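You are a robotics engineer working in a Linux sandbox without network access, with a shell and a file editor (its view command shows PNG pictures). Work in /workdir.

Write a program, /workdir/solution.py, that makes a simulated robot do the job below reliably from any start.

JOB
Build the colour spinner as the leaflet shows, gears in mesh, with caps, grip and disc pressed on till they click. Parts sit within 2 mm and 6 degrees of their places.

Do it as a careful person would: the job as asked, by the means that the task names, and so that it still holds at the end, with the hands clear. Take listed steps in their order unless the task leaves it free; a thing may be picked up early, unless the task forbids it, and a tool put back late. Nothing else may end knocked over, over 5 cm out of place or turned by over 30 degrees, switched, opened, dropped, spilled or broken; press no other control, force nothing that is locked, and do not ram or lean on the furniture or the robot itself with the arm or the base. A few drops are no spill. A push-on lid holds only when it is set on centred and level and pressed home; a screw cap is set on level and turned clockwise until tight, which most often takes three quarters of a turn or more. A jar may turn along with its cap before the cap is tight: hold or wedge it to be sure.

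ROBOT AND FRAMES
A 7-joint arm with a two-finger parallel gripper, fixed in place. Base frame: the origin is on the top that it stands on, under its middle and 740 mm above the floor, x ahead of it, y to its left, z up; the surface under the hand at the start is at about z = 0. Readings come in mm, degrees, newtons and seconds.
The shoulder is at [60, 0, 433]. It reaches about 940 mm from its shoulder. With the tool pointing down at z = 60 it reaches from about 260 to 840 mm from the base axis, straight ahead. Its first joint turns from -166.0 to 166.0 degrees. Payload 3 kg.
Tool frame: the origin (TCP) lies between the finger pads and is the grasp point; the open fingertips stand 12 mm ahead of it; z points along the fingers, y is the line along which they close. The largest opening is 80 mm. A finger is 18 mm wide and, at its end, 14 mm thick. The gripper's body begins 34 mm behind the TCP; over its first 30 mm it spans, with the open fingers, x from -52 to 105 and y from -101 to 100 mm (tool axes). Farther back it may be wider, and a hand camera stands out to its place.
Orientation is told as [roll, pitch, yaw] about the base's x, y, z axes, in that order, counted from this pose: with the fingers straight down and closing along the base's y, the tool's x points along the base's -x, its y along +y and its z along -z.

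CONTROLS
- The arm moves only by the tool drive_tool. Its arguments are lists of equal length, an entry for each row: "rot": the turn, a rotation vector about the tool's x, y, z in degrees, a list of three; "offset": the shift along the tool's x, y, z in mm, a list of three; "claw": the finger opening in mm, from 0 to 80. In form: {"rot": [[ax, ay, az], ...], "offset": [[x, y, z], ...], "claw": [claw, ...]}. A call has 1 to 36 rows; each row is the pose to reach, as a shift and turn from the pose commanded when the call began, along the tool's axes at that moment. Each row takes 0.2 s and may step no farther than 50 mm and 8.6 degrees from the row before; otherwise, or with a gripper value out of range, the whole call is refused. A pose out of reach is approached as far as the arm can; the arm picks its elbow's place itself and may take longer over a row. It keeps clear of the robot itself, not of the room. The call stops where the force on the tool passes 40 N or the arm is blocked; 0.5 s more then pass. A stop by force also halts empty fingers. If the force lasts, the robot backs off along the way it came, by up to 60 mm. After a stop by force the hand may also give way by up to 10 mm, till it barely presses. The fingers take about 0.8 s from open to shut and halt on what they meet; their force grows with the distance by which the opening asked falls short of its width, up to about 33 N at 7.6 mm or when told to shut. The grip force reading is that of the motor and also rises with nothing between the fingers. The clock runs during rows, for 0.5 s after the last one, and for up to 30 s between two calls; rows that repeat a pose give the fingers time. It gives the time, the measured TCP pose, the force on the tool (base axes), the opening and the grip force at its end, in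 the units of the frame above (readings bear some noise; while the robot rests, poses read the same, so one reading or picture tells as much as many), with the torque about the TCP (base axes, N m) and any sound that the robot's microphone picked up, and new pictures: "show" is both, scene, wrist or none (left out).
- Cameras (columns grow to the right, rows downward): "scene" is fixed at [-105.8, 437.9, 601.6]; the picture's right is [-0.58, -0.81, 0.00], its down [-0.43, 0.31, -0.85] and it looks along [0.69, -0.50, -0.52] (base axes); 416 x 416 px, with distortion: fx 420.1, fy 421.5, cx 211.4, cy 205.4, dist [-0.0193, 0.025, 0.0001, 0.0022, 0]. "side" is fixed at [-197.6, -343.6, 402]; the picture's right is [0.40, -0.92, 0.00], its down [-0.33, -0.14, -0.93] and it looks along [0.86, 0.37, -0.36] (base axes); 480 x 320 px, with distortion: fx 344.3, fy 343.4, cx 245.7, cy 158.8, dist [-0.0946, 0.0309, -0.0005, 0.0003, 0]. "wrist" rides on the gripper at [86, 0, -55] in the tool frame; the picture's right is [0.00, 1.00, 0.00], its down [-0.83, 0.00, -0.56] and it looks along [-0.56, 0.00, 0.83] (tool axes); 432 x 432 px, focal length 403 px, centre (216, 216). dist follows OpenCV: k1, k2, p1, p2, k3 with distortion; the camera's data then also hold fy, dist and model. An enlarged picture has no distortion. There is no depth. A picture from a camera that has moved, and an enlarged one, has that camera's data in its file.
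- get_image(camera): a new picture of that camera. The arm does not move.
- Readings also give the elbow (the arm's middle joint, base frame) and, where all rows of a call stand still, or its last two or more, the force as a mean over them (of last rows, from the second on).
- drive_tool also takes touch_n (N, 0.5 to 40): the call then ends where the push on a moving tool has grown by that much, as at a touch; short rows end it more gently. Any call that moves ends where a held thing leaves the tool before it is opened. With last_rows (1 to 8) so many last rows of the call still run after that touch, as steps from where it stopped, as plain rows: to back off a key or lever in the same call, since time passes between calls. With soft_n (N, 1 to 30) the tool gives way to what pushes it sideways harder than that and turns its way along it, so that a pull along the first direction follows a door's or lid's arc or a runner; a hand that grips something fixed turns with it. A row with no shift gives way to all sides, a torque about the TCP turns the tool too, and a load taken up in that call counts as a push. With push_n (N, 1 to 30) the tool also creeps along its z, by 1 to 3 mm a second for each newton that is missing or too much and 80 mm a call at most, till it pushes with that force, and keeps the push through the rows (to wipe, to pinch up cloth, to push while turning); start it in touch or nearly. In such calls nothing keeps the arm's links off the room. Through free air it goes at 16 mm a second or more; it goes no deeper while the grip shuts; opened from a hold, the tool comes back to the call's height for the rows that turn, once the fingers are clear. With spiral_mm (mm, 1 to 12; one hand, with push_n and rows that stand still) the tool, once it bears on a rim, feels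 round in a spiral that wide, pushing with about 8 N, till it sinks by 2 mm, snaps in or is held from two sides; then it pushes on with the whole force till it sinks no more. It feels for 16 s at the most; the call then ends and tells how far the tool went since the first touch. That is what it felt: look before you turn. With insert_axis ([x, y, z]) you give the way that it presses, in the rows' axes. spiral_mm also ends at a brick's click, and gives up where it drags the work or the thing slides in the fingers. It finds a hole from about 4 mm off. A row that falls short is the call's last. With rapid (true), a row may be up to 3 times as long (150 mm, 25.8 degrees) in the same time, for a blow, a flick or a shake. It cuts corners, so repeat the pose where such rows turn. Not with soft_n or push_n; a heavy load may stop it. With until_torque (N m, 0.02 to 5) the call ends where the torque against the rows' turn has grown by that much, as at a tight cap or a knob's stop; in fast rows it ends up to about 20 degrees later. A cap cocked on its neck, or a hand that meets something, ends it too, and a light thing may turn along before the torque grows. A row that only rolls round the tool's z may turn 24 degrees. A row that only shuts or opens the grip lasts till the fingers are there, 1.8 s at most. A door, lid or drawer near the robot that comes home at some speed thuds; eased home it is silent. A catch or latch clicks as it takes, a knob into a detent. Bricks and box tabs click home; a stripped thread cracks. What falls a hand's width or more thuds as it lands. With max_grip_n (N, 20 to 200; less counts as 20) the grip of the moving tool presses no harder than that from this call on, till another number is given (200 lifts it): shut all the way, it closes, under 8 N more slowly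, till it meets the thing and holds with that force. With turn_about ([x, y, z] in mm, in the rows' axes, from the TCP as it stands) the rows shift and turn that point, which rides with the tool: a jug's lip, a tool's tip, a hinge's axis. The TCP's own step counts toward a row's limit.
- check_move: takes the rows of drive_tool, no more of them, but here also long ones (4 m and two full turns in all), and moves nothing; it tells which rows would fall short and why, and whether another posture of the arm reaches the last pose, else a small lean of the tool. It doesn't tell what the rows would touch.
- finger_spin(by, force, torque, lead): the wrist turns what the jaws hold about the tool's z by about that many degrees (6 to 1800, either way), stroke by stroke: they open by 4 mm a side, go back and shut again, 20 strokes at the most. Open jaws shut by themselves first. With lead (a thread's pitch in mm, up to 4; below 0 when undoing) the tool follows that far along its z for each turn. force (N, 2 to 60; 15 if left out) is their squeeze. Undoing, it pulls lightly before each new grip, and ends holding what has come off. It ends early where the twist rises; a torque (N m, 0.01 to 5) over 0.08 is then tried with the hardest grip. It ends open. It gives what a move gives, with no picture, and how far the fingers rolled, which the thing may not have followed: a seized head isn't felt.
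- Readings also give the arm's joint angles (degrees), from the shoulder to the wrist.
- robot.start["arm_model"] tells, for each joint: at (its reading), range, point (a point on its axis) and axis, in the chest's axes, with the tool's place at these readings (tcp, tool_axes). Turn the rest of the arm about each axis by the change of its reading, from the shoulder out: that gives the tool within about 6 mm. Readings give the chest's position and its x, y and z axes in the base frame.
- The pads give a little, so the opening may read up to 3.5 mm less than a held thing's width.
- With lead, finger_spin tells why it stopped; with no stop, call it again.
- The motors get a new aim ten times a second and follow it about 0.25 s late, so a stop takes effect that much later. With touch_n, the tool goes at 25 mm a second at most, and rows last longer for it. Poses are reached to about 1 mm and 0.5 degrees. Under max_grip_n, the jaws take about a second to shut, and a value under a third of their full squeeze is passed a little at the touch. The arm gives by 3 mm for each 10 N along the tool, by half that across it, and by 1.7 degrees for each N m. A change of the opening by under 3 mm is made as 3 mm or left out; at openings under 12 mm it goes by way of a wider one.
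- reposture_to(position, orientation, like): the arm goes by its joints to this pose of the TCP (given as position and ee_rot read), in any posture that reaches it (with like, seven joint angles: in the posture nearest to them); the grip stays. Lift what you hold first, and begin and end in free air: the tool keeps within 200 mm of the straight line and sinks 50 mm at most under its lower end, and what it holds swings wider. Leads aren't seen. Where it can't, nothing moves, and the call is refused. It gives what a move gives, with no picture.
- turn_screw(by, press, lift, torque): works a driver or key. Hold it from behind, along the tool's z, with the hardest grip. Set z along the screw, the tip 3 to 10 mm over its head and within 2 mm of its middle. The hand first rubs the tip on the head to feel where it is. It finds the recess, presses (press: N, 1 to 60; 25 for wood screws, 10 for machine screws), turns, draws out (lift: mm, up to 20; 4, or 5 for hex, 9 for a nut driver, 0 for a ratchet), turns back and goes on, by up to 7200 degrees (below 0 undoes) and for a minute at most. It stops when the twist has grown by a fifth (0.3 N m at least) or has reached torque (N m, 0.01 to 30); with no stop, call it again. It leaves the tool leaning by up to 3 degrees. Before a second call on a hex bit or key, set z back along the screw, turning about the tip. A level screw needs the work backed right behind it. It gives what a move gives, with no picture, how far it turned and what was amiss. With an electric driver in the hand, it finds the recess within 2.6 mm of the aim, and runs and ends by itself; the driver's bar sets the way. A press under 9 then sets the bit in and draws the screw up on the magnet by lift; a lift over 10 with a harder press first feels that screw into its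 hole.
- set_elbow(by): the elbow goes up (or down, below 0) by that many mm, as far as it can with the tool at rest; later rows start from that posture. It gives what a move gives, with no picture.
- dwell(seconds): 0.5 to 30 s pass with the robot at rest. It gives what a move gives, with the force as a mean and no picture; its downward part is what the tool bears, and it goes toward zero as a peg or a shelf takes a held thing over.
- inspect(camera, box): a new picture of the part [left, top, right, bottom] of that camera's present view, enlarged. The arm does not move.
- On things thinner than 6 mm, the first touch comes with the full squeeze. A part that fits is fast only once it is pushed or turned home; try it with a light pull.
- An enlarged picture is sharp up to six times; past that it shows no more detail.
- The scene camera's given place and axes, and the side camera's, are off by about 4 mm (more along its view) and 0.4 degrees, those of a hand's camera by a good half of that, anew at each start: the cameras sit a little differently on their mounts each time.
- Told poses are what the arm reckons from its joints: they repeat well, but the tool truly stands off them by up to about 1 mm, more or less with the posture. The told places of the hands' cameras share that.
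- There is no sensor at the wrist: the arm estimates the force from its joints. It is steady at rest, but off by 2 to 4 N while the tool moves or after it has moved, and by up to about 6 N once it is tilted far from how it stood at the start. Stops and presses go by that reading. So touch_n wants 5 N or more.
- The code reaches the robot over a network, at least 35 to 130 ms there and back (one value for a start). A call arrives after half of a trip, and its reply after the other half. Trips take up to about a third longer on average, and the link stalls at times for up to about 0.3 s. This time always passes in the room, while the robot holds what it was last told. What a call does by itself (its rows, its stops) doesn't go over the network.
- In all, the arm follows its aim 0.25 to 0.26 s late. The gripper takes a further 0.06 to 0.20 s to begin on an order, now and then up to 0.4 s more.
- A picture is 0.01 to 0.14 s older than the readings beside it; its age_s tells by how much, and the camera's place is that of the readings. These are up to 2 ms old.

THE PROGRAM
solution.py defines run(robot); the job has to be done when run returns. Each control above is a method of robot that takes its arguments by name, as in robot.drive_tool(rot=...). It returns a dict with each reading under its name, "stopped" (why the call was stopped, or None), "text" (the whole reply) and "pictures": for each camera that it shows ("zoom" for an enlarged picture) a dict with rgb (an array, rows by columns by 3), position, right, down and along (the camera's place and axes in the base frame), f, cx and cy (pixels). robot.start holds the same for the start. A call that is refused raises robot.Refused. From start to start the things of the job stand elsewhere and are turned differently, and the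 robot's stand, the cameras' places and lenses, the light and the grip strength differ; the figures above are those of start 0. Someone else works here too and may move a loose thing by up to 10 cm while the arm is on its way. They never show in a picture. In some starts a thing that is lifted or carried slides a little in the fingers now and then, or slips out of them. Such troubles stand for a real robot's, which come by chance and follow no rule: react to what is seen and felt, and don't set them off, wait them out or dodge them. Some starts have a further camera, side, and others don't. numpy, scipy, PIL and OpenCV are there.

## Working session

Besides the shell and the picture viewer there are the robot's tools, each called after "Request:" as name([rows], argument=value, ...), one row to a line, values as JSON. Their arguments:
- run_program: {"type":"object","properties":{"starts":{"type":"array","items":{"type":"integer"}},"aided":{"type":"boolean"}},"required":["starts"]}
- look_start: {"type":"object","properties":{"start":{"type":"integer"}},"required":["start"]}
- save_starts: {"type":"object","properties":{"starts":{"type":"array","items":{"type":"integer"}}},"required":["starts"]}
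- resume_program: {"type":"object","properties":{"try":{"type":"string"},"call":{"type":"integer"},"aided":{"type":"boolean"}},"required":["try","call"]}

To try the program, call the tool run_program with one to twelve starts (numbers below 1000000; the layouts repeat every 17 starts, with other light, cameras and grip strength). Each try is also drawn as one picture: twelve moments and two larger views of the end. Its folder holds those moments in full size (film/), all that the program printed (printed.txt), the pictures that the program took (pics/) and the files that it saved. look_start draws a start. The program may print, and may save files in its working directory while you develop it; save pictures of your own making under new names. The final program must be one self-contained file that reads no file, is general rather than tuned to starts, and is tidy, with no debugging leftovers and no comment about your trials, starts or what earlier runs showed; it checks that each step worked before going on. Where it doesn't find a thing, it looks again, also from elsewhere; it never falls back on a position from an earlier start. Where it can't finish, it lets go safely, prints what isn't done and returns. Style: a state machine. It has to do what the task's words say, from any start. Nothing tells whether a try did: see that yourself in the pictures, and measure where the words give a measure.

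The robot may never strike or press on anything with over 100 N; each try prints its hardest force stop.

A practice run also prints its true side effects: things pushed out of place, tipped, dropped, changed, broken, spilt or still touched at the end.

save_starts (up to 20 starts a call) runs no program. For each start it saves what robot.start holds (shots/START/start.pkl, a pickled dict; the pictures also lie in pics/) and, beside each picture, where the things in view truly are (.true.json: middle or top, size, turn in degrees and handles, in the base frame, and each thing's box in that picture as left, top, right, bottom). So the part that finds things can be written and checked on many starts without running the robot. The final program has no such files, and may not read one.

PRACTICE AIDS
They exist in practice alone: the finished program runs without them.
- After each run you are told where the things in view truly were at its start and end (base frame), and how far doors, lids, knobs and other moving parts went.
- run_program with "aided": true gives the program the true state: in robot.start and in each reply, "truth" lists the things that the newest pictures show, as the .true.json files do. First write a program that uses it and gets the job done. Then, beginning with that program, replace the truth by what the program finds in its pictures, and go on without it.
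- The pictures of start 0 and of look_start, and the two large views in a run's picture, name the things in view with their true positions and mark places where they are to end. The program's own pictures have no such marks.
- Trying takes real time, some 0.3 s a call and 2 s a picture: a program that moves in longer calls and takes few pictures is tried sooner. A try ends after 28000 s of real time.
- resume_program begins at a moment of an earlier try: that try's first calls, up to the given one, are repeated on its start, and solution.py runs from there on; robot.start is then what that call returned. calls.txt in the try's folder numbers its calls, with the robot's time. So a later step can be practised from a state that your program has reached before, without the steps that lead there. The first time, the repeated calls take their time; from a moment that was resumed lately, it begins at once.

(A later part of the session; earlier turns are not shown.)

```bash
cd /workdir && cat src/i_builder*
```

```text
# ---------------------------------------------------------------- the job

TOUCH = 16.0
PRESS, HARDEST_PRESS = 30.0, 40.0
MOST_VISITS = 20
# How far from the base the camera looks for the plate, and its slant.
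LOOKOUTS = [(480, 16), (600, 30)]
# The camera's turn about the plate, its slant and its distance.
CALIBRATION_VIEWS = [(0, 34, 230), (0, 50, 230), (90, 34, 230), (90, 5, 230), (180, 34, 230), (180, 34, 170)]


class State(Enum):
    FIND_PLATE = auto()
    CALIBRATE = auto()
    SURVEY = auto()
    NEXT_STEP = auto()
    SEARCH = auto()
    APPROACH = auto()
    NUDGE = auto()
    GRASP = auto()
    CARRY = auto()
    SET_DOWN = auto()
    INSERT = auto()
    PRESS = auto()
    VERIFY = auto()
    LOST = auto()
    CHECK_CRANK = auto()
    TURN_CRANK = auto()
    GIVE_UP = auto()
    FINISH = auto()
    END = auto()


class Builder:
    """The state machine. Each state is a method that returns the next state."""

    def __init__(self, robot):
        self.arm, self.bench = Arm(robot), Bench()
        self.eye, self.planner = Eye(self.arm, self.bench), Planner(self.arm, self.bench)
        self.step = self.thing = self.held = self.width = self.plan = self.last_seen = None
        self.plate_checked = self.ill_held = False
        self.visits = Counter()

    def run(self):
        state = State.FIND_PLATE
        while state is not State.END:
            self.visits[state] += 1
            if self.visits[state] > MOST_VISITS:
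                state = {State.GIVE_UP: State.FINISH, State.FINISH: State.END}.get(state, State.GIVE_UP)
                continue
            try:
                state = getattr(self, state.name.lower())()
            except self.arm.robot.Refused:
                self.arm.rest()

    # -- moves that several states share

    def travel(self, goal, opening=OPEN):
        """Brings the hand to a pose by a way above the things; tells whether it got there."""
        arm, carried = self.arm, self.thing if self.held is not None else None
        arm.claw = arm.claw if carried else opening
        balls = np.vstack([hand_balls(round(arm.opening)), finger_balls(round(max(arm.opening, arm.claw)))])
        if carried:
            balls = np.vstack([balls, moved_balls(self.held, carried.kind.shape.balls)])
        arm.raise_elbow()
        path = next(filter(arm.can_follow, self.planner.routes(goal, balls, self.bench.solids(carried))), None)
        arrived = path is not None and arm.follow(path + [goal])
        if carried:
            carried.frame = arm.at @ self.held
        if not arrived:
            self.planner.failed.append(goal)
        return arrived

    def look_at(self, target, distance, yaws, slants):
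        for _ in range(3):
            plan = self.planner.viewpoint(target, distance, yaws, slants, 0 if self.held is None else 14)
            if not plan:
                return False
            if self.travel(plan.tool):
                return self.arm.rest()
        return False

    def any_yaw(self):
        return heading(-self.arm.aim[:3, 0]) + np.arange(0, 360, 30)

    def measure_plate(self):
        """Measures the plate from the side of its letters; tells whether it was there."""
        plate = self.bench.plate
        yaws = heading(plate[:3, 1]) + np.array([0, 20, -20, 40, -40, 60, -60])
        if self.look_at(apply(plate, (0, -10, 35)), 200, yaws, (42, 32, 50, 20)) and self.eye.track_plate():
            return True
        self.planner.failed.append(self.arm.aim)
        return False

    def track_plate(self):
        """Measures the plate. If it is not at its last place, looks for it from above."""
        bench, last = self.bench, self.bench.plate
        for _ in range(3):
            if self.measure_plate():
                return True
            if self.look_at(last[:3, 3], 450, self.any_yaw(), (0, 10, 20)):
                score, plate = find_plate(self.eye.picture())
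                if score > 0.4 and distance_between(plate, last) < 150:
                    bench.move_plate(shifted(plate, Z * last[2, 3]))
                    if self.measure_plate():
                        return True
                    bench.move_plate(last)
        return False

    def reach_in(self):
        """Goes gently from over the part to the planned pose; backs out if something is in the way."""
        arm, plan = self.arm, self.plan
        arm.claw = plan.opening
        arm.move(plan.hover, plan.hover)
        if arm.move(plan.tool, plan.tool, step=5, touch_n=8) or arm.is_near(plan.tool, 2.5, 2):
            return True
        self.planner.failed.append(plan.hover)
        arm.move(plan.hover)
        return False

    def holds(self):
        return abs(self.arm.opening + 1 - self.width) < 3.5

    def let_go(self):
        """Opens the fingers a little and draws them back along their length."""
        arm = self.arm
        self.thing.frame, self.held = arm.at @ self.held, None
        arm.set_claw(self.plan.opening)
        arm.move(arm.aim @ pose(-Z * 14), step=7)
        arm.move(arm.aim @ pose(-Z * (HOVER - 14)))

    def lower(self, goal, force=TOUCH):
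        """Goes down to a pose or to a touch; returns the height that is left."""
        self.arm.move(goal, goal, step=4, touch_n=force)
        return self.arm.at[2, 3] - goal[2, 3]

    def twist(self, angle):
        """Turns the held part about its axle."""
        axle = self.bench.axle(self.step.axle)[:3, 3]
        self.arm.move(pose(axle, turn(Z * angle)) @ pose(-axle) @ self.arm.aim)

    # -- finding the kit

    def find_plate(self):
        """Looks round for the plate. The hand stays near the base, as the room is not known yet."""
        arm, bench = self.arm, self.bench
        bench.plate = None
        if arm.at[2, 3] < 380:
            arm.move(shifted(arm.aim, Z * (390 - arm.aim[2, 3])))
        azimuths = sorted((0, 45, -45, 90, -90), key=lambda azimuth: abs(azimuth - arm.home_azimuth))
        places = list(product(LOOKOUTS, azimuths))
        (radius, slant), azimuth = places[(self.visits[State.FIND_PLATE] - 1) % len(places)]
        if self.look_at(turn(Z * azimuth) @ (radius, 0, 0), 570, [azimuth], (slant, slant + 6)):
            view = self.eye.picture()
            score, plate = find_plate(view)
            if score > 0.6:
                bench.plate = bench.board = plate
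                return State.CALIBRATE
        return State.FIND_PLATE

    def calibrate(self):
        """Measures the plate's place and the camera's seat from the marks on the plate, seen from several sides."""
        bench, camera = self.bench, self.eye.camera
        camera.grey = board_grey(self.eye.whole, bench.plate)
        yaw, sightings = heading(-bench.plate[:3, 0]) + 20 * (1 - self.visits[State.CALIBRATE]), []
        for turned, slant, distance in CALIBRATION_VIEWS:
            target = apply(bench.plate, (0, -15, PLATE_TOP))
            yaws, slants = yaw + turned + np.array([0, -30, 30]), slant + np.array([0, -10, 10, -20])
            if self.look_at(target, distance, yaws, slants):
                view = self.eye.zoom(target, 95)
                sightings.append((view, see_marks(view, bench.plate, 10)))
                if sum(len(marks) for _, marks in sightings) >= 2:
                    bench.plate, _ = adjust(sightings, bench.plate, camera)
        sightings = [(view, see_marks(view, bench.plate, 3, bench.axles())) for view, _ in sightings]
        if sum(len(marks) for _, marks in sightings) >= 12:
            bench.plate, misfit = adjust(sightings, bench.plate, camera)
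            if misfit < 0.4:
                bench.board = bench.plate
                return State.SURVEY
        camera.seat = np.eye(4)
        return State.FIND_PLATE

    def survey(self):
        """Finds the leaflet and the parts from above."""
        bench = self.bench
        yaws = heading(-bench.plate[:3, 0]) + np.array([0, 180, 30, 150, -30, 210, 60, 120])
        if self.look_at(apply(bench.plate, (0, 60, 0)), 600, yaws, (0, 10, -10, 20)):
            score, leaflet = find_leaflet(self.eye.picture(), bench.plate)
            bench.leaflet = leaflet if score > 0.5 else None
        for x in (-220, 0, 220):
            if bench.missing(SURE_FIT) and self.look_at(apply(bench.plate, (x, 10, 0)), 470, yaws, (0, 10, -10, 20)):
                self.eye.scan()
        return State.SEARCH if bench.missing() else State.NEXT_STEP

    def search(self):
        """Looks for the missing parts: first round the place where one was last seen, then at all other ground."""
        bench = self.bench
        cells = grid(bench.board, (-460, -200), (460, 240), 20, 8).reshape(-1, 3)
        cells = cells[np.min([solid.distance(cells) for solid in bench.tall_solids()], axis=0) > 0]
        origin = bench.plate[:3, 3] if self.last_seen is None else self.last_seen
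        for slants in ((0, 15, 30, 45), (35, 50, 20)):
            unseen = cells
            while len(unseen) and bench.missing():
                near = np.linalg.norm(unseen[:, None] - unseen, axis=2) < 70
                target = unseen[np.argmax(near.sum(1) * np.exp(-np.linalg.norm(unseen - origin, axis=1) / 120))]
                done = np.linalg.norm(unseen - target, axis=1) < 45
                if self.look_at(target, 340, self.any_yaw(), slants):
                    view = self.eye.scan(fallen=self.last_seen is not None)
                    done |= view.shows(view.project(unseen), 35) & ~view.hidden(unseen, self.eye.blockers())
                unseen = unseen[~done]
            self.eye.mistakes.clear()
        return State.NEXT_STEP if not self.step or bench.loose(self.step.kind) else State.GIVE_UP

    # -- one step of the leaflet

    def next_step(self):
        done = [thing.step for thing in self.bench.things]
        step = next((step for step in STEPS if step not in done), None)
        if step is not self.step:
            self.step = step
            self.visits.clear()
            self.planner.failed.clear()
        if not step:
            return State.CHECK_CRANK
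        loose = self.bench.loose(step.kind)
        if not loose:
            return State.SEARCH
        self.thing = min(loose, key=lambda thing: gap(thing.middle, self.bench.plate[:3, 3]))
        return State.APPROACH

    def approach(self):
        """Brings the open hand over the part and measures it from there; one that is hidden there, from elsewhere."""
        thing, plan = self.thing, self.planner.taking(self.thing, self.step)
        in_sight = plan and self.planner.sight_room(plan.hover, thing.middle) > 7
        if in_sight:
            if not (self.travel(plan.hover, plan.opening) and self.arm.rest()):
                return State.APPROACH
        elif not any(self.look_at(thing.middle, distance, self.any_yaw(), (34, 20, 45, 5, 55, 65))
                     for distance in (190, 260, 340)):
            return State.GIVE_UP
        if not self.eye.locate(thing):
            self.eye.mistakes.append((thing.kind, thing.middle))
            return State.LOST
        self.plan = self.planner.taking(thing, self.step)
        if not self.plan:
            return State.APPROACH if in_sight else State.GIVE_UP
        hover = self.plan.hover
        if not (self.arm.is_near(hover, 10, 12) if in_sight else self.travel(hover, self.plan.opening)):
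            return State.APPROACH
        return State.GRASP if self.plan.stroke is None else State.NUDGE

    def nudge(self):
        """Pushes the part to where it can be taken."""
        arm, plan = self.arm, self.plan
        if self.reach_in():
            arm.move(shifted(plan.tool, plan.stroke), step=2, touch_n=8)
            self.thing.frame = shifted(self.thing.frame, (arm.at - plan.tool)[:3, 3] * (1, 1, 0))
            arm.move(shifted(arm.aim, -3 * unit(plan.stroke)))
            arm.move(arm.aim @ pose(-Z * HOVER), step=20)
        return State.APPROACH

    def grasp(self):
        arm, plan = self.arm, self.plan
        if not self.reach_in():
            return State.APPROACH
        arm.set_claw(0)
        shape = self.thing.kind.shape.as_taken(self.thing.frame)
        self.held = pinched(shape, inverse(plan.tool) @ self.thing.frame)
        self.width = grip_width(shape, self.held)
        if not self.holds():
            self.held = None
            arm.set_claw(plan.opening)
            arm.move(plan.hover)
            return State.APPROACH
        if self.thing.perched and self.step.clicks:
            return State.PRESS
        rise = 8
        if self.thing.perched:
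            rise += self.bench.seat(self.step)[1] - self.thing.frame[2, 3]
        arm.move(shifted(arm.aim, Z * rise), step=6)
        if arm.arrived:
            arm.move(shifted(plan.hover, Z * rise), step=20)
        self.thing.perched = self.plate_checked = False
        self.ill_held = shape.held_at != self.thing.kind.shape.held_at
        return State.CARRY

    def placing(self):
        """A gear held by its wheel, or a part to be pressed on that has slid in the fingers, is put down first."""
        task = self.thing, self.held, self.step
        fitting = None if self.ill_held else self.planner.fitting(*task)
        return fitting or self.planner.setting_down(*task)

    def carry(self):
        """Brings the part over its place, and measures there how it sits in the fingers."""
        arm = self.arm
        plan = self.placing()
        if not plan:
            return State.GIVE_UP
        arrived = self.holds() and self.travel(plan.hover) and arm.rest()
        if not self.holds():
            return State.LOST
        if not arrived:
            return State.CARRY
        held = self.eye.fit_held(self.thing, self.held)
        if held is not None:
            slid = np.linalg.norm(apply(held - self.held, self.thing.kind.shape.grasp_point)) > 3.5
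            self.held, self.ill_held = held, self.ill_held or slid and self.step.clicks
        self.thing.frame = arm.at @ self.held
        if plan.final and not self.eye.sight(self.step) and not self.plate_checked:
            self.plate_checked = True
            return State.CARRY if self.track_plate() else State.GIVE_UP
        self.plan = self.placing()
        if not (self.plan and arm.is_near(self.plan.hover, 12 if self.plan.final else 35, 20)):
            return State.CARRY
        return State.INSERT if self.plan.final else State.SET_DOWN

    def set_down(self):
        """Puts the part on the board, to take it again in a better way."""
        arm, plan, thing = self.arm, self.plan, self.thing
        arm.move(plan.hover, shifted(plan.tool, Z * 14), step=15)
        self.lower(plan.tool, 6)
        if not self.holds():
            return State.LOST
        self.let_go()
        thing.frame = settled(thing.kind.shape, thing.frame)
        return State.APPROACH

    def insert(self):
        """Lowers the part over its axle. It feels for the bore on meeting the tip, and for gaps on meeting teeth."""
        arm, plan, step = self.arm, self.plan, self.step
        seat, tip = self.bench.seat(step)
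        over = shifted(plan.tool, Z * (tip - (plan.tool @ self.held)[2, 3]))
        arm.move(shifted(over, Z * 28), step=15)
        for height in (10, 2.5):
            arm.move(*[shifted(over, Z * height)] * 2, step=12)
            arm.make_up(0.5)
        goal, arm.clicks, last, remedies = shifted(plan.tool, -Z), 0, np.inf, 0
        while remedies < 5:
            left = self.lower(goal)
            if not self.holds():
                return State.LOST
            on_tip = (arm.at @ self.held)[2, 3] > tip - (2.2 if step.clicks else 3)
            if not on_tip and (left < 2.5 or step.clicks):
                break
            if last - left < 1:
                remedies += 1
                if on_tip and remedies > 1:
                    arm.move(shifted(arm.aim, Z * 20), step=8)
                    return State.CARRY
                if on_tip:
                    arm.press(10, spiral_mm=4)
                elif step.meshes:
                    arm.move(shifted(arm.aim, Z * 3))
                    self.twist(step.kind.shape.pitch * (-1) ** remedies * 0.3 * remedies)
            goal, last = shifted(arm.at, Z * (goal - arm.at)[2, 3]), left
        if step.clicks:
            return State.PRESS
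        pin_astray = heading((inverse(seat) @ arm.at @ self.held)[:, 0])
        if step.kind.shape.cranked and left < 2.5 and 2 < abs(pin_astray) < 12:
            arm.move(shifted(arm.at, Z * 0.3))
            self.twist(-pin_astray)
        self.let_go()
        return State.VERIFY

    def press(self):
        """Presses till the part clicks."""
        arm = self.arm
        for options in ({}, {'spiral_mm': 2}):
            if not arm.clicks:
                arm.press(PRESS, **options)
                arm.ease()
            if not arm.clicks:
                self.lower(shifted(arm.aim, -Z * 25), HARDEST_PRESS)
                arm.ease()
        self.thing.clicked, arm.clicks = arm.clicks > 0, 0
        self.let_go()
        return State.VERIFY

    def verify(self):
        """Looks whether the part sits at its place. One that should have clicked is pressed once more if it did not."""
        if not self.track_plate():
            return State.GIVE_UP
        thing, (seat, tip) = self.thing, self.bench.seat(self.step)
        thing.frame = spun(seat, heading((inverse(seat) @ thing.frame)[:, 0]))
        fit = self.eye.fit_upright(thing, tip - seat[2, 3])
        if fit.quality < GOOD_FIT and not thing.clicked:
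            return State.LOST
        spin = heading((inverse(seat) @ fit.frame)[:, 0])
        silent = self.step.clicks and self.visits[State.PRESS] < 2
        astray = thing.kind.shape.cranked and abs(spin) > 5 and self.visits[State.INSERT] < 3
        if not thing.clicked and (silent or astray or fit.frame[2, 3] - seat[2, 3] > 1.5):
            thing.frame, thing.perched = fit.frame, True
            return State.APPROACH
        thing.frame = spun(seat, spin)
        thing.step, thing.quality, thing.perched = self.step, 1.0, False
        return State.NEXT_STEP

    def lost(self):
        self.last_seen, self.held = self.thing.middle * (1, 1, 0), None
        self.bench.things.remove(self.thing)
        return State.SEARCH

    # -- the end

    def crank_turn(self):
        """How far the crank with its grip stands turned from the way that the leaflet shows."""
        return heading(apply(inverse(self.bench.axle(self.step.axle)), self.thing.middle))

    def check_crank(self):
        """Looks from above whether the pressing has turned the crank."""
        self.thing = self.bench.fitted(BLACK_GRIP)
        self.step = self.thing.step
        if self.look_at(self.thing.middle, 170, self.any_yaw(), (8, 16, 24, 34)):
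            fit = self.eye.fit_level(self.thing, 6)
            self.thing.frame = fit.frame
            if fit.quality > SURE_FIT and abs(self.crank_turn()) > 4.5 and self.visits[State.TURN_CRANK] < 2:
                return State.TURN_CRANK
        return State.FINISH

    def turn_crank(self):
        """Turns the crank back by its grip."""
        plan = self.plan = self.planner.grasp(self.thing, self.step)
        if plan and self.travel(plan.hover, plan.opening) and self.reach_in():
            self.arm.set_claw(0)
            self.held = inverse(plan.tool) @ self.thing.frame
            self.twist(-self.crank_turn())
            self.let_go()
        return State.CHECK_CRANK if self.track_plate() else State.FINISH

    def give_up(self):
        """Puts down what the hand holds."""
        arm = self.arm
        if self.held is not None:
            self.plan = self.planner.setting_down(self.thing, self.held, self.step)
            if not (self.plan and self.travel(self.plan.hover)):
                self.plan = Plan(0, shifted(arm.aim, -Z * arm.aim[2, 3]), opening=arm.opening + 10)
            self.lower(self.plan.tool, 6)
            self.let_go()
        return State.FINISH

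    def finish(self):
        """Takes the hand clear, and tells what is not done."""
        arm = self.arm
        self.travel(shifted(arm.aim, Z * np.clip(200 - arm.aim[2, 3], 0, 120)))
        done = [thing.step for thing in self.bench.things]
        left = [str(step) for step in STEPS if step not in done]
        print('Not done: ' + '; '.join(left) if left else 'The colour spinner is built.')
        return State.END


def run(robot):
    Builder(robot).run()
```

```bash
cd /workdir && cat src/g_plan.py
```

```text
# ---------------------------------------------------------------- the workplace, and plans for the hand in it

HOVER = 55.0
SIGHTING_HEIGHT = 48.0
SIGHT_ROOM = 14.0
NUDGE = 36.0
MOST_LEAN = 60.0
MOST_FITTING_LEAN = 26.0
# What a plan costs more if the part has to be stood up first, or even laid down and then stood up.
STANDING_COST, LAYING_COST = 60.0, 200.0


@dataclass(eq=False)
class Thing:
    """A part, where it was last seen, and the step that it has been fitted for."""
    kind: Kind
    frame: np.ndarray
    quality: float = 1.0
    step: Step = None
    perched: bool = False
    clicked: bool = False

    @property
    def middle(self):
        return apply(self.frame, self.kind.shape.middle)

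    def solids(self):
        return self.kind.shape.solids(self.frame)


class Bench:
    """What is known of the workplace. Room that is not yet known to be free counts as taken."""

    def __init__(self):
        self.plate = self.board = self.leaflet = None
        self.things = []

    def move_plate(self, frame):
        """The plate lies loose on the board, and takes along what sits on its axles."""
        change, self.plate = frame @ inverse(self.plate), frame
        for thing in self.things:
            if thing.step or thing.perched:
                thing.frame = change @ thing.frame

    def support(self, point, margin=0.0):
        """The height of the plate, the board or the table under a point."""
        for frame, (low, high) in ((self.plate, PLATE), (self.board, BOARD)):
            place = apply(inverse(frame), point)[:2]
            if ((place > low[:2] - margin) & (place < high[:2] + margin)).all():
                return self.board[2, 3] + high[2]
        return self.board[2, 3]

    def faces(self, without=None):
        """The wide, level tiers of the parts, on which another part may come to lie."""
        return [solid for solid in self.parts(without) if solid.half[0] > 20 and abs(solid.frame[2, 2]) > 0.95]

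    def levels(self, point, without=None):
        """The heights of the table, the board and the plate, and of the faces near a point."""
        near = [face.top for face in self.faces(without) if gap(face.middle, point) < 45]
        return [*self.board[2, 3] + np.array([0, BOARD_TOP, PLATE_TOP]), *near]

    def bears(self, point, level, margin, without=None):
        """Whether there is a top at that level under a point, give or take a margin."""
        on_face = any(face.top == level and gap(face.middle, point) < face.half[0] + margin
                      for face in self.faces(without))
        return on_face or self.support(point, -margin) <= level <= self.support(point, margin)

    def tall_solids(self):
        if self.plate is None:
            return STAND + [Solid.box(np.eye(4), (-1500, -1500, -50), (1500, 1500, 290))]
        foot, half = self.leaflet, LEAFLET_WIDTH / 2 + 8
        if foot is None:
            foot, half = self.board @ pose((0, 130, 0)), 450
        leaning = foot @ pose(axes=turn(-X * LEAFLET_LEAN))
        return STAND + [Solid.box(leaning, (-half, -5, -20), (half, 100, LEAFLET_LENGTH + 8))]

    def obstacles(self, without=None):
        """All that stands on the table and the board."""
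        if self.plate is None:
            return self.tall_solids()
        return (self.tall_solids() + [Solid.box(self.plate, *PLATE)] + self.axles()
                + [Solid.rod(self.board, 3.5, BOARD_TOP, BOARD_TOP + 7, x, y) for x, y in PEGS] + self.parts(without))

    def fixed(self, boxes):
        """Solids for boxes about the board, once its place is known."""
        return [] if self.plate is None else [Solid.box(self.board, *box) for box in boxes]

    def solids(self, without=None):
        return self.fixed([TABLE, BOARD, *WALLS]) + self.obstacles(without)

    def axles(self):
        return [Solid.rod(self.plate, 3, PLATE_TOP, top, x) for x, top in AXLES.values()]

    def parts(self, without=None):
        return [solid for thing in self.things if thing is not without for solid in thing.solids()]

    def loose(self, kind):
        return [thing for thing in self.things if thing.kind is kind and not thing.step]

    def missing(self, least_quality=0.0):
        return [kind for kind in KINDS
                if sum(thing.kind is kind and thing.quality > least_quality for thing in self.things) < kind.count]

    def note(self, new):
        """Notes a part. Of too many of a kind, the one that fitted its picture worst was a mistake."""
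        self.things.append(new)
        if sum(thing.kind is new.kind for thing in self.things) > new.kind.count:
            self.things.remove(min(self.loose(new.kind), key=lambda thing: thing.quality))

    def fitted(self, kind):
        return next(thing for thing in self.things if thing.kind is kind and thing.step)

    def axle(self, name):
        return self.plate @ pose(X * AXLES[name][0])

    def seat(self, step):
        """The pose of the step's part when it is home, and the height of the tip of the axle or pin that takes it."""
        seat = shifted(self.axle(step.axle), Z * step.height)
        if not (step.mate and step.clicks):
            return seat, self.plate[2, 3] + AXLES[step.axle][1]
        mate = self.fitted(step.mate)
        pin = mate.kind.shape.tiers[-1]
        tip = apply(mate.frame, (pin.x, 0, pin.top))
        return pose((*tip[:2], seat[2, 3]), seat[:3, :3]), tip[2]

    def spins(self, step, spin):
        """The turns on its seat, from the plate's x, that suit a part: a gear's gaps must take its mate's teeth."""
        if not step.meshes:
            return spin + np.arange(0.0, 360, 6)
        (count, _, phase), (mate_count, _, mate_phase) = WHEEL.teeth, SMALL_TEETH
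        mate_spin = heading((inverse(self.plate) @ self.fitted(step.mate).frame)[:, 0])
        mate_tooth = wrap(mate_spin + mate_phase, 360 / mate_count)
        return 180 - mate_tooth * mate_count / count - phase + (np.arange(count) + 0.5) * 360 / count


@dataclass
class Plan:
    """A pose of the tool, the pose that it comes from, and the opening that clears the part.

    A final plan fits the part. One with a stroke pushes it.
    """
    cost: float
    tool: np.ndarray
    hover: np.ndarray = None
    opening: float = OPEN
    final: bool = False
    stroke: np.ndarray = None


def cheapest(options, check, enough=12):
    """Of options (cost, value), the plan that is cheapest with the cost that its check adds; None if none passes."""
    plans = []
    for cost, value in sorted(options, key=lambda option: option[0]):
        if any(cost >= plan.cost for plan in plans) or len(plans) >= enough:
            break
        plan = check(value)
        if plan:
            plans.append(replace(plan, cost=plan.cost + cost))
    return min(plans, key=lambda plan: plan.cost, default=None)


def lean_of(axes):
    return float(np.degrees(np.arccos(np.clip(-axes[2, 2], -1, 1))))


def lowest(frame, balls):
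    return float((balls[:, :3] @ frame[2, :3] - balls[:, 3]).min() + frame[2, 3])


def by_its_ends(held):
    return abs(held[1, 2]) > 0.7


def grip_width(shape, held=np.eye(4)):
    tier = shape.held_tier()
    if by_its_ends(held):
        return shape.height
    return 2 * tier.outer * (np.cos(np.pi / tier.teeth[0]) if tier.teeth else 1)


def most_standing_lean(shape):
    """The lean from which a part that is let go is sure to settle on its foot."""
    return 0.6 * np.degrees(np.arctan2(shape.tiers[0].outer, shape.weight_height))


def lying_leans(shape):
    """The leans from which a part that is let go is sure to settle on its side or rim, the best first."""
    return shape.lies[0] + np.array((0, 3) if shape.flat else (0, -10, 10, 20))


def pinched(shape, held):
    """The pose in the hand that a part takes when the fingers close on it."""
    axis = held[:3, 2]
    point, kept = (shape.middle, Y) if by_its_ends(held) else (shape.grasp_point, X + Z)
    axes = turn(swing(axis, axis * kept)) @ held[:3, :3]
    return pose(apply(held, point) * (1, 0, 1) - axes @ point, axes)


def settled(shape, frame):
    """The pose in which a part comes to rest when it is let go on a level top."""
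    touching = min(apply(frame, shape.balls[:, :3]), key=lambda point: point[2])
    if frame[2, 2] > 0.5:
        return pose(touching, turn(swing(frame[:3, 2], Z))) @ shifted(frame, -touching)
    lying = turn(Z * heading(frame[:3, 2])) @ turn(Y * shape.lies[0])
    axes = turn(swing(frame[:3, 2], lying[:, 2])) @ frame[:3, :3]
    return centred(shape, np.r_[apply(frame, shape.middle)[:2], touching[2] + shape.lies[1]], axes)


def resting(shape, held, lean):
    """The tool's pose when the held part, leaning by that much, touches a level top at the origin."""
    righting = swing(DOWN @ held[:3, 2], Z)
    axes = turn(righting * (1 - lean / max(np.linalg.norm(righting), 1e-6))) @ DOWN
    part = pose(axes=axes) @ held
    return pose(-np.r_[apply(part, shape.middle * (lean > 60))[:2], lowest(part, shape.balls)], axes)


def least_lean(shape, held):
    """How nearly upright the hand can stand the held part on a level top."""
    for lean in np.arange(0.0, 120, 3):
        tool = resting(shape, held, lean)
        if lean_of(tool) < MOST_LEAN and lowest(tool, body_balls()) > 3:
            return lean
    return 180.0


class Planner:
    """Finds poses and paths in which the arm reaches and touches nothing."""

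    def __init__(self, arm, bench):
        self.arm, self.bench = arm, bench
        self.failed = []

    def effort(self, frame, start=None):
        """The cost of turning the hand to a pose: high near the wrist's stops and near poses that have failed."""
        unwound = self.arm.kinematics.unwound
        (lean, yaw), (lean_now, yaw_now) = unwound(frame), unwound(self.arm.aim if start is None else start)
        return (0.04 * (abs(yaw - yaw_now) + np.linalg.norm(lean - lean_now))
                + 0.4 * max(0, abs(yaw - self.arm.kinematics.easiest_yaw(frame)) - 135)
                + 60 * sum(distance_between(frame, bad) < 70 and turn_between(frame, bad) < 25 for bad in self.failed))

    def links_clear(self, joints):
        solids = self.bench.tall_solids()
        return clearance(self.arm.kinematics.arm_balls(joints), [solids[0], solids[-1], *self.bench.fixed(WALLS)]) > 8

    def reaches(self, frame, easily=True):
        """Whether the arm takes a pose with its links clear. One at the edge of its reach is not taken easily."""
        joints = self.arm.kinematics.solve(frame)
        return not easily if joints is None else self.links_clear(joints)

    def room(self, frames, balls, solids, limit=8.0):
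        for frame in frames:
            limit = clearance(moved_balls(frame, balls), solids, limit)
            if limit < 0:
                break
        return limit

    def margin(self, frames, opening, solids):
        """The hand's clearance over some poses; its body must keep farther off than its fingers."""
        body = self.room(frames, body_balls(), solids, 10.0) - 2
        return body if body < 0 else min(body, self.room(frames, finger_balls(round(opening)), solids))

    def leg(self, frame, height, balls, solids):
        """A free pose at that height or above to which the hand can rise, straight or away from the robot."""
        rise = max(0.0, height - frame[2, 3])
        outward = unit((frame[:3, 3] - self.arm.kinematics.shoulder) * (1, 1, 0))
        least = min(2, self.room([frame], balls, solids) - 0.5)
        tops = [shifted(frame, Z * rise + outward * share * max(rise, 20)) for share in (0, 0.5, 1, 1.5)]
        for easily, top in product((True, False), tops):
            if (self.room([top], balls, solids, 14) > 12
                    and self.room(self.arm.line(frame, top, 12), balls, solids) > least and self.reaches(top, easily)):
                return top
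        return None

    def joint_crossing(self, first, last, lifted=False):
        """Poses that the joints sweep on their way to the plain posture, which undoes any winding of the wrist."""
        kinematics = self.arm.kinematics
        begin, end = kinematics.solve(first, self.arm.joints), kinematics.solve(last)
        if begin is None or end is None:
            return None
        postures, poses = kinematics.sweep([begin] + [np.r_[begin[0], 0, 0, 135, begin[4:]]] * lifted + [end])
        return poses if all(map(self.links_clear, postures)) else None

    def lifted_crossing(self, first, last):
        return self.joint_crossing(first, last, lifted=True)

    def arc_crossing(self, first, last):
        poses = self.arm.arc(first, last)
        return poses if all(self.reaches(frame, False) for frame in poses[2::3]) else None

    def routes(self, goal, balls, solids):
        """Free paths to a pose, the best first. Those to a far pose rise, cross above everything and come down."""
        start, line = self.arm.aim, self.arm.line
        near = distance_between(start, goal) < 45 and turn_between(start, goal) < 35
        if near and self.room(line(start, goal, 15), balls, solids) > 2:
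            yield line(start, goal)
        unknown = Solid.box(np.eye(4), (-1500, -1500, -50), (1500, 1500, 55))
        for crossing in (self.joint_crossing, self.arc_crossing, self.lifted_crossing):
            for height in (90, 110, 135, 165, 200, 250, 310, 390):
                first, last = (self.leg(frame, height, balls, solids) for frame in (start, goal))
                across = first is not None and last is not None and crossing(first, last)
                if across and self.room(across, balls, solids + [unknown], 14) > 12:
                    up, down = (line(*ends) if distance_between(*ends) > 1 else []
                                for ends in ((start, first), (last, goal)))
                    yield up + across + down
                    break

    def sight_room(self, frame, target):
        """How far the line of sight from a pose to a target keeps off the stand and the leaflet."""
        line = as_balls(np.linspace(target, (frame @ CAMERA_MOUNT)[:3, 3], 60), 0)
        return SIGHT_ROOM if self.bench.plate is None else clearance(line, self.bench.tall_solids(), SIGHT_ROOM)

    def viewpoint(self, target, distance, yaws, slants, high=0.0):
        """A pose that shows a target that high above the picture's middle. The first yaw and slant are the best."""
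        solids = self.bench.solids()

        def check(frame):
            sight = self.sight_room(frame, target)
            if sight > 2 and self.room([frame], hand_balls(OPEN), solids, 25) > 20 and self.reaches(frame):
                return Plan(2 * (SIGHT_ROOM - sight), frame)
            return None

        options = []
        for yaw, slant in product(yaws, slants):
            axes = tool_axes(yaw, CAMERA_SLANT - high - slant)
            camera = pose(axes=axes) @ CAMERA_MOUNT @ pose(axes=turn(X * high))
            frame = pose(target - camera[:3, 3] - distance * camera[:3, 2], axes)
            options.append((abs(slant - slants[0]) + 0.05 * abs(wrap(yaw - yaws[0])) + self.effort(frame), frame))
< truncated lines 330-335 >
...hing, step) or self.end_grasp(thing) or self.grasp(thing, step, finely=True)
                or self.nudge(thing))

    def grasp(self, thing, step, supposed=None, finely=False):
        """A grasp from which the part can be fitted, or else stood up, or else laid down in a better place.

        For a supposed pose of the part, it is a plain grasp from which it can be stood up.
        """
        frame = thing.frame if supposed is None else supposed
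        shape = thing.kind.shape.as_taken(frame)
        solids, obstacles, own = self.bench.solids(thing), self.bench.obstacles(thing), shape.solids(frame)
        tier, centre = shape.held_tier(), apply(frame, shape.grasp_point)
        most_detour = np.inf if supposed is None else LAYING_COST
        skews = (0, -10, 10, -20, 20) if supposed is None and not finely else [0]
        if tier.teeth:
            spins = (np.arange(tier.teeth[0]) + 0.5) * 360 / tier.teeth[0] + tier.teeth[2] - 90
        else:
            spins = np.arange(0.0, 360, 180 if supposed is not None else 2 if finely else 10)
            if not shape.cranked:
                spins += heading(frame[:3, :3].T @ (Z if abs(frame[2, 2]) < 0.9 else -self.arm.aim[:3, 0]))
        options = []
        for skew, pitch in product(skews, np.arange(-180.0, 180, 2.5 if finely else 5)):
            slant = turn(X * skew) @ turn(Y * pitch) @ DOWN
            turns = frame[:3, :3] @ Rotation.from_euler('z', spins, degrees=True).as_matrix() @ slant
            turns = turns[(-turns[:, 2, 2] > np.cos(np.radians(MOST_LEAN))) & (np.abs(turns[:, 2, 1]) < 0.45)]
            detour = self.detour(shape, inverse(pose(shape.grasp_point, slant))) if len(turns) else np.inf
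            for axes in turns if detour < most_detour else []:
                awkward = 2 * abs(skew) + 0.3 * lean_of(axes) + 40 * abs(axes[2, 1])
                options.append((detour + awkward + self.effort(pose(centre, axes)), (axes, skew, detour)))

        def check(option):
            axes, skew, detour = option
            nominal = pose(centre - 6 * axes[:, 2], axes)
            if self.room([nominal], body_balls(), solids) < -8 or not self.reaches(nominal):
                return None
            for spare in (14, 7):
                opening = 2 * tier.outer + spare + min(shape.height, 18) * np.sin(np.radians(abs(skew)))
                for shortfall, tool in self.pad_places(shape, frame, axes, opening, solids):
                    hover = tool @ pose(-Z * HOVER)
                    way = [tool, tool @ pose(-Z * 12), tool @ pose(-Z * 30), shifted(tool, Z * 8), hover]
                    if min(self.margin(way, opening, solids), self.margin(way[:3], opening, own)) < 0.8:
                        continue
                    if not (self.reaches(tool) and self.reaches(hover, easily=not finely)):
                        return None
                    held = inverse(tool) @ frame
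                    if detour < STANDING_COST:
                        fitting = self.fitting(thing, held, step, hover)
                        further = np.clip(fitting.cost - 12, 0, STANDING_COST) if fitting else STANDING_COST
                    else:
                        further = max(0, self.detour(shape, held) - detour)
                    tight = max(0, 6 - self.margin(way[:1], opening, obstacles))
                    cost = shortfall + 3 * tight + (14 - spare) / 2 + further
                    return Plan(cost, tool, hover, opening) if detour + further < most_detour else None
            return None

        return cheapest(options, check, 12 if supposed is None else 1)

    @staticmethod
    def detour(shape, held):
        """The cost of getting a part that is held like this upright on its axle."""
        slant = lean_of(held)
        if slant <= MOST_FITTING_LEAN:
            return slant
        lean = least_lean(shape, held)
        if lean <= most_standing_lean(shape):
            return STANDING_COST + 40 * lean / most_standing_lean(shape)
        return LAYING_COST + 0.1 * abs(slant - 90) if lean <= lying_leans(shape).max() else np.inf

    @staticmethod
    def pad_places(shape, frame, axes, opening, solids):
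        """Poses with these axes, deep and shallow, that put much of the part's axis between the pads; with costs."""
        (low, high), tier, centre = shape.held_at, shape.held_tier(), apply(frame, shape.grasp_point)
        line = apply(frame, np.outer(np.arange(max(low - 2, tier.bottom), high + 0.1, 0.5), Z))
        steps = np.array(list(product(np.arange(-9, 9.1), [0], np.arange(-14, 4.1))))
        origins = centre + steps @ axes.T
        local = (line[None] - origins[:, None]) @ axes
        held = 0.5 * ((np.abs(local[..., 0]) < 8.2) & (np.abs(local[..., 2] - 3) < 8.2)).sum(1)
        corners = [(x, side * y, z) for x, z in ((-9, 4), (-9, 10), (-7, TIP), (0, TIP), (7, TIP), (9, 10), (9, 4))
                   for y in (grip_width(shape) / 2, opening / 2 + 7, opening / 2 + 14) for side in (-1, 1)]
        corners = origins[:, None] + np.array(corners) @ axes.T
        room = np.min([solid.distance(corners).min(1) for solid in solids if solid.distance(centre) < 70]
                      + [np.full(len(origins), 9.0)], axis=0)
        if axes[:, 2] @ frame[:3, 2] < -0.85 or shape.tiers[0].outer > tier.outer:
            room = np.minimum(room, ((corners - frame[:3, 3]) @ frame[:3, 2]).min(1) - low + 1.8)
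        off_centre = np.linalg.norm(np.cross(local[:, 0] - 3 * Z, axes.T @ frame[:3, 2]), axis=1)
        costs = (1.5 * np.maximum(min(14, held.max()) - held, 0) + 1.2 * off_centre + 8 * np.maximum(1.7 - room, 0)
                 + 0.2 * np.linalg.norm(steps + 3 * Z, axis=1))
        places = []
        for allowed in (room > 1, room > 3.5, (room > 1) & (steps[:, 2] < -7)):
            allowed = np.flatnonzero(allowed & (held >= 4.5))
            if len(allowed):
                best = allowed[costs[allowed].argmin()]
                places.append((0.5 * costs[best], pose(origins[best], axes)))
        return places

    def end_grasp(self, thing):
        """A grasp by the ends of a lying part, which serves to lay it down elsewhere."""
        shape, solids = thing.kind.shape, self.bench.solids(thing)
        if len(shape.tiers) > 1 or shape.flat or abs(thing.frame[2, 2]) > 0.3:
            return None
        opening, level = round(shape.height + 10), lowest(thing.frame, shape.balls)

        def check(tool):
            hover = tool @ pose(-Z * HOVER)
            margin = self.margin([tool, tool @ pose(-Z * 20), shifted(tool, Z * 8), hover], opening, solids)
            if margin < 0.8 or not (self.reaches(tool) and self.reaches(hover)):
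                return None
            return Plan(3 * (8 - margin), tool, hover, opening)

        options = []
        for side, skew, pitch, shift in product((90, -90), (0, -8, 8, -16, 16), range(-40, 41, 10), (0, -3, 3, -5, 5)):
            tool = pose(thing.middle, tool_axes(heading(thing.frame[:3, 2]) + side + skew, pitch)) @ pose(X * shift)
            tool = tool @ pose(Z * (level + 2.5 - lowest(tool, finger_balls(opening))) / tool[2, 2])
            options.append((abs(shift) + abs(skew) + 0.3 * abs(pitch) + self.effort(tool), tool))
        return cheapest(options, check)

    def stances(self, point, level, solids):
        """Poses, with their costs, in which the shut fingers come down to a level at a point and the hand has room."""
        leans = [np.zeros(3)] + [way * lean for lean in (15, 30, 42) for way in ring(1, 0, 12)]
        found = []
        for yaw, lean in product(range(0, 360, 15), leans):
            tool = pose(point, turn(lean) @ tool_axes(yaw)) @ pose(-Z * 8)
            tool = shifted(tool, Z * (level + 2.5 - lowest(tool, finger_balls(0))))
            room = self.room([tool, tool @ pose(-Z * HOVER)], body_balls(), solids, 20)
            if room > 0 and abs(tool[2, 1]) < 0.35 and self.reaches(tool):
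                found.append((0.2 * lean_of(tool) + 20 * abs(tool[2, 1]) + 0.5 * (20 - room) + self.effort(tool), tool))
        return sorted(found, key=lambda stance: stance[0])[:80]

    def nudge(self, thing):
        """A push with the shut fingers that moves a part, which they can't get round, to where there is more room."""
        bench, shape, fingers = self.bench, thing.kind.shape, finger_balls(0)
        solids, own, level = bench.solids(thing), thing.solids(), lowest(thing.frame, shape.balls)

        def check(option):
            way, tool = option
            behind = (shifted(tool, -way * back) for back in range(8, 80, 2))
            tool = next(frame for frame in behind if self.room([frame, frame @ pose(-Z * 12)], fingers, own) > 2)
            stroke, hover = way * (NUDGE + 2), tool @ pose(-Z * HOVER)
            frames = [shifted(frame, stroke * share)
                      for frame in (tool, tool @ pose(-Z * 20), hover) for share in (0, 0.5, 1)]
            margin = self.margin(frames, 0, solids) if self.room([tool], fingers, solids) > 1.2 else 0
            if margin < 1.2 or not all(map(self.reaches, (tool, hover, shifted(tool, stroke)))):
                return None
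            tight = 10 * max(0, 2.5 - margin) + 10 - self.room(frames, body_balls(), solids, 10)
            return Plan(tight, tool, hover, 0, stroke=stroke)

        options, stances = [], self.stances(thing.middle, level, bench.tall_solids())
        least_room = min(0.5, self.room([shifted(thing.frame, 2 * Z)], shape.balls, solids) - 0.5)
        for way in ring(1, 0, 24):
            end = thing.middle + way * NUDGE
            frames = [shifted(thing.frame, way * NUDGE * share + 2 * Z) for share in (0.3, 0.6, 1)]
            place = apply(inverse(bench.board), end)[:2]
            safe = ((place > SAFE_GROUND[0]) & (place < SAFE_GROUND[1])).all() and bench.support(end, -8) > level - 5
            if not safe or self.room(frames, shape.balls, solids) < least_room:
                continue
            crowding = (sum(max(0, 35 - solid.distance(end)) for solid in solids if solid.top > level + 5)
                        + sum(max(0, 130 - solid.distance(end + 70 * Z)) for solid in bench.tall_solids()))
            for (cost, tool), aside in product(stances, (0, -6, 6, -12, 12)):
                aslant = abs(wrap(heading(way) - heading(tool[:3, 1]), 90))
                options.append((crowding + cost + 0.2 * aslant + 1.5 * abs(aside),
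                                (way, shifted(tool, np.cross(Z, way) * aside))))
        return cheapest(options, check)

    # -- putting a part

    def fitting(self, thing, held, step, start=None):
        """Brings the part, held at that pose in the hand, to its seat. A spacer may slide the last bit by itself."""
        if lean_of(held) > MOST_FITTING_LEAN + 3:
            return None
        shape, solids = thing.kind.shape, self.bench.solids(thing)
        start = self.arm.aim if start is None else start
        seat, tip = self.bench.seat(step)
        width = grip_width(shape)
        spins = self.bench.spins(step, heading((inverse(seat) @ start @ held)[:, 0]))
        options = []
        for spin, short in product(spins, (0, 5, 10, 13) if shape.reversible else [0]):
            tool = shifted(spun(seat, spin), Z * short) @ inverse(held)
            pin_astray = max(0, abs(wrap(spin)) - 8) * shape.cranked
            options.append((self.effort(tool, start) + 3 * pin_astray + 0.6 * short, (tool, short)))

        def check(option):
            tool, short = option
            hover = shifted(tool, Z * (tip - seat[2, 3] - short)) @ pose((-0.3 * shape.radius, 0, -SIGHTING_HEIGHT))
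            way = [tool, tool @ pose(-Z * 15), tool @ pose(-Z * HOVER)]
            margin = self.room(way[:1], finger_balls(round(width)), solids)
            margin = min(margin, self.margin(way, width + 8, solids)) if margin > 0.3 else margin
            if margin < 0.3 or not (self.reaches(tool) and self.reaches(hover)):
                return None
            tight = max(0, 7 - self.room(way[:1], body_balls(), solids))
            return Plan(3 * tight + 10 * max(0, 1.8 - margin), tool, hover, width + 8, True)

        return cheapest(options, check)

    def free_spots(self, thing):
        """Spots of the board with room for the part, well apart from each other, with their costs."""
        board, size = self.bench.board, thing.kind.shape.size
        spots = grid(board, BOARD[0][:2] + (90, 25), BOARD[1][:2] - (90, 25), 10, BOARD_TOP).reshape(-1, 3)
        room = np.min([solid.distance(spots + 5 * Z) for solid in self.bench.obstacles(thing)], axis=0) - size
        to_thing, to_plate, to_arm = (np.linalg.norm((spots - point)[:, :2], axis=1)
                                      for point in (thing.middle, board[:3, 3], self.arm.kinematics.shoulder))
        costs = np.maximum(45 - room, 0) + 0.03 * (to_thing + to_plate) + 0.2 * np.maximum(340 - to_arm, 0)
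        chosen = []
        for index in np.argsort(costs):
            if room[index] > 10 and len(chosen) < 8 and all(gap(spots[index], spot) > 35 for _, spot in chosen):
                chosen.append((costs[index], spots[index]))
        return chosen

    def setting_down(self, thing, held, step):
        """Stands the held part on a free spot of the board, or lays it down there such that it can be stood up."""
        shape, solids, obstacles = thing.kind.shape, self.bench.solids(thing), self.bench.obstacles(thing)
        opening, spots = self.arm.opening + 13, self.free_spots(thing)
        leans = [(40 * lean / most_standing_lean(shape), lean)
                 for lean in np.arange(0, min(most_standing_lean(shape), lean_of(held)) + 0.1, 3)]
        leans += [(LAYING_COST + abs(lean - shape.lies[0]), lean) for lean in lying_leans(shape)]
        options = []
        for lean_cost, lean in leans:
            rest = resting(shape, held, lean)
            drop = max(0, 1.2 - lowest(rest, finger_balls(round(opening))))
            if drop > 3 or lean_of(rest) > MOST_LEAN or lowest(rest, body_balls()) + drop < 3 - BOARD_TOP:
                continue
            for (spot_cost, spot), yaw in product(spots, heading(-self.arm.aim[:3, 0]) + np.arange(0, 360, 30)):
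                tool = pose(spot + Z * drop, turn(Z * yaw)) @ rest
                options.append((lean_cost + spot_cost + 6 * drop + self.effort(tool), (tool, drop, lean)))

        def check(option):
            tool, drop, lean = option
            way, hover = [tool, tool @ pose(-Z * 20), tool @ pose(-Z * HOVER)], shifted(tool, Z * 45)
            if self.margin(way, opening, solids) < 0.5 or not (self.reaches(tool) and self.reaches(hover)):
                return None
            if lean > 60 and not self.grasp(thing, step, settled(shape, shifted(tool, -Z * drop) @ held)):
                return None
            tight = max(0, 10 - self.room(way, hand_balls(round(opening)), obstacles, 10))
            return Plan(2 * tight, tool, hover, opening)

        return cheapest(options, check)
```

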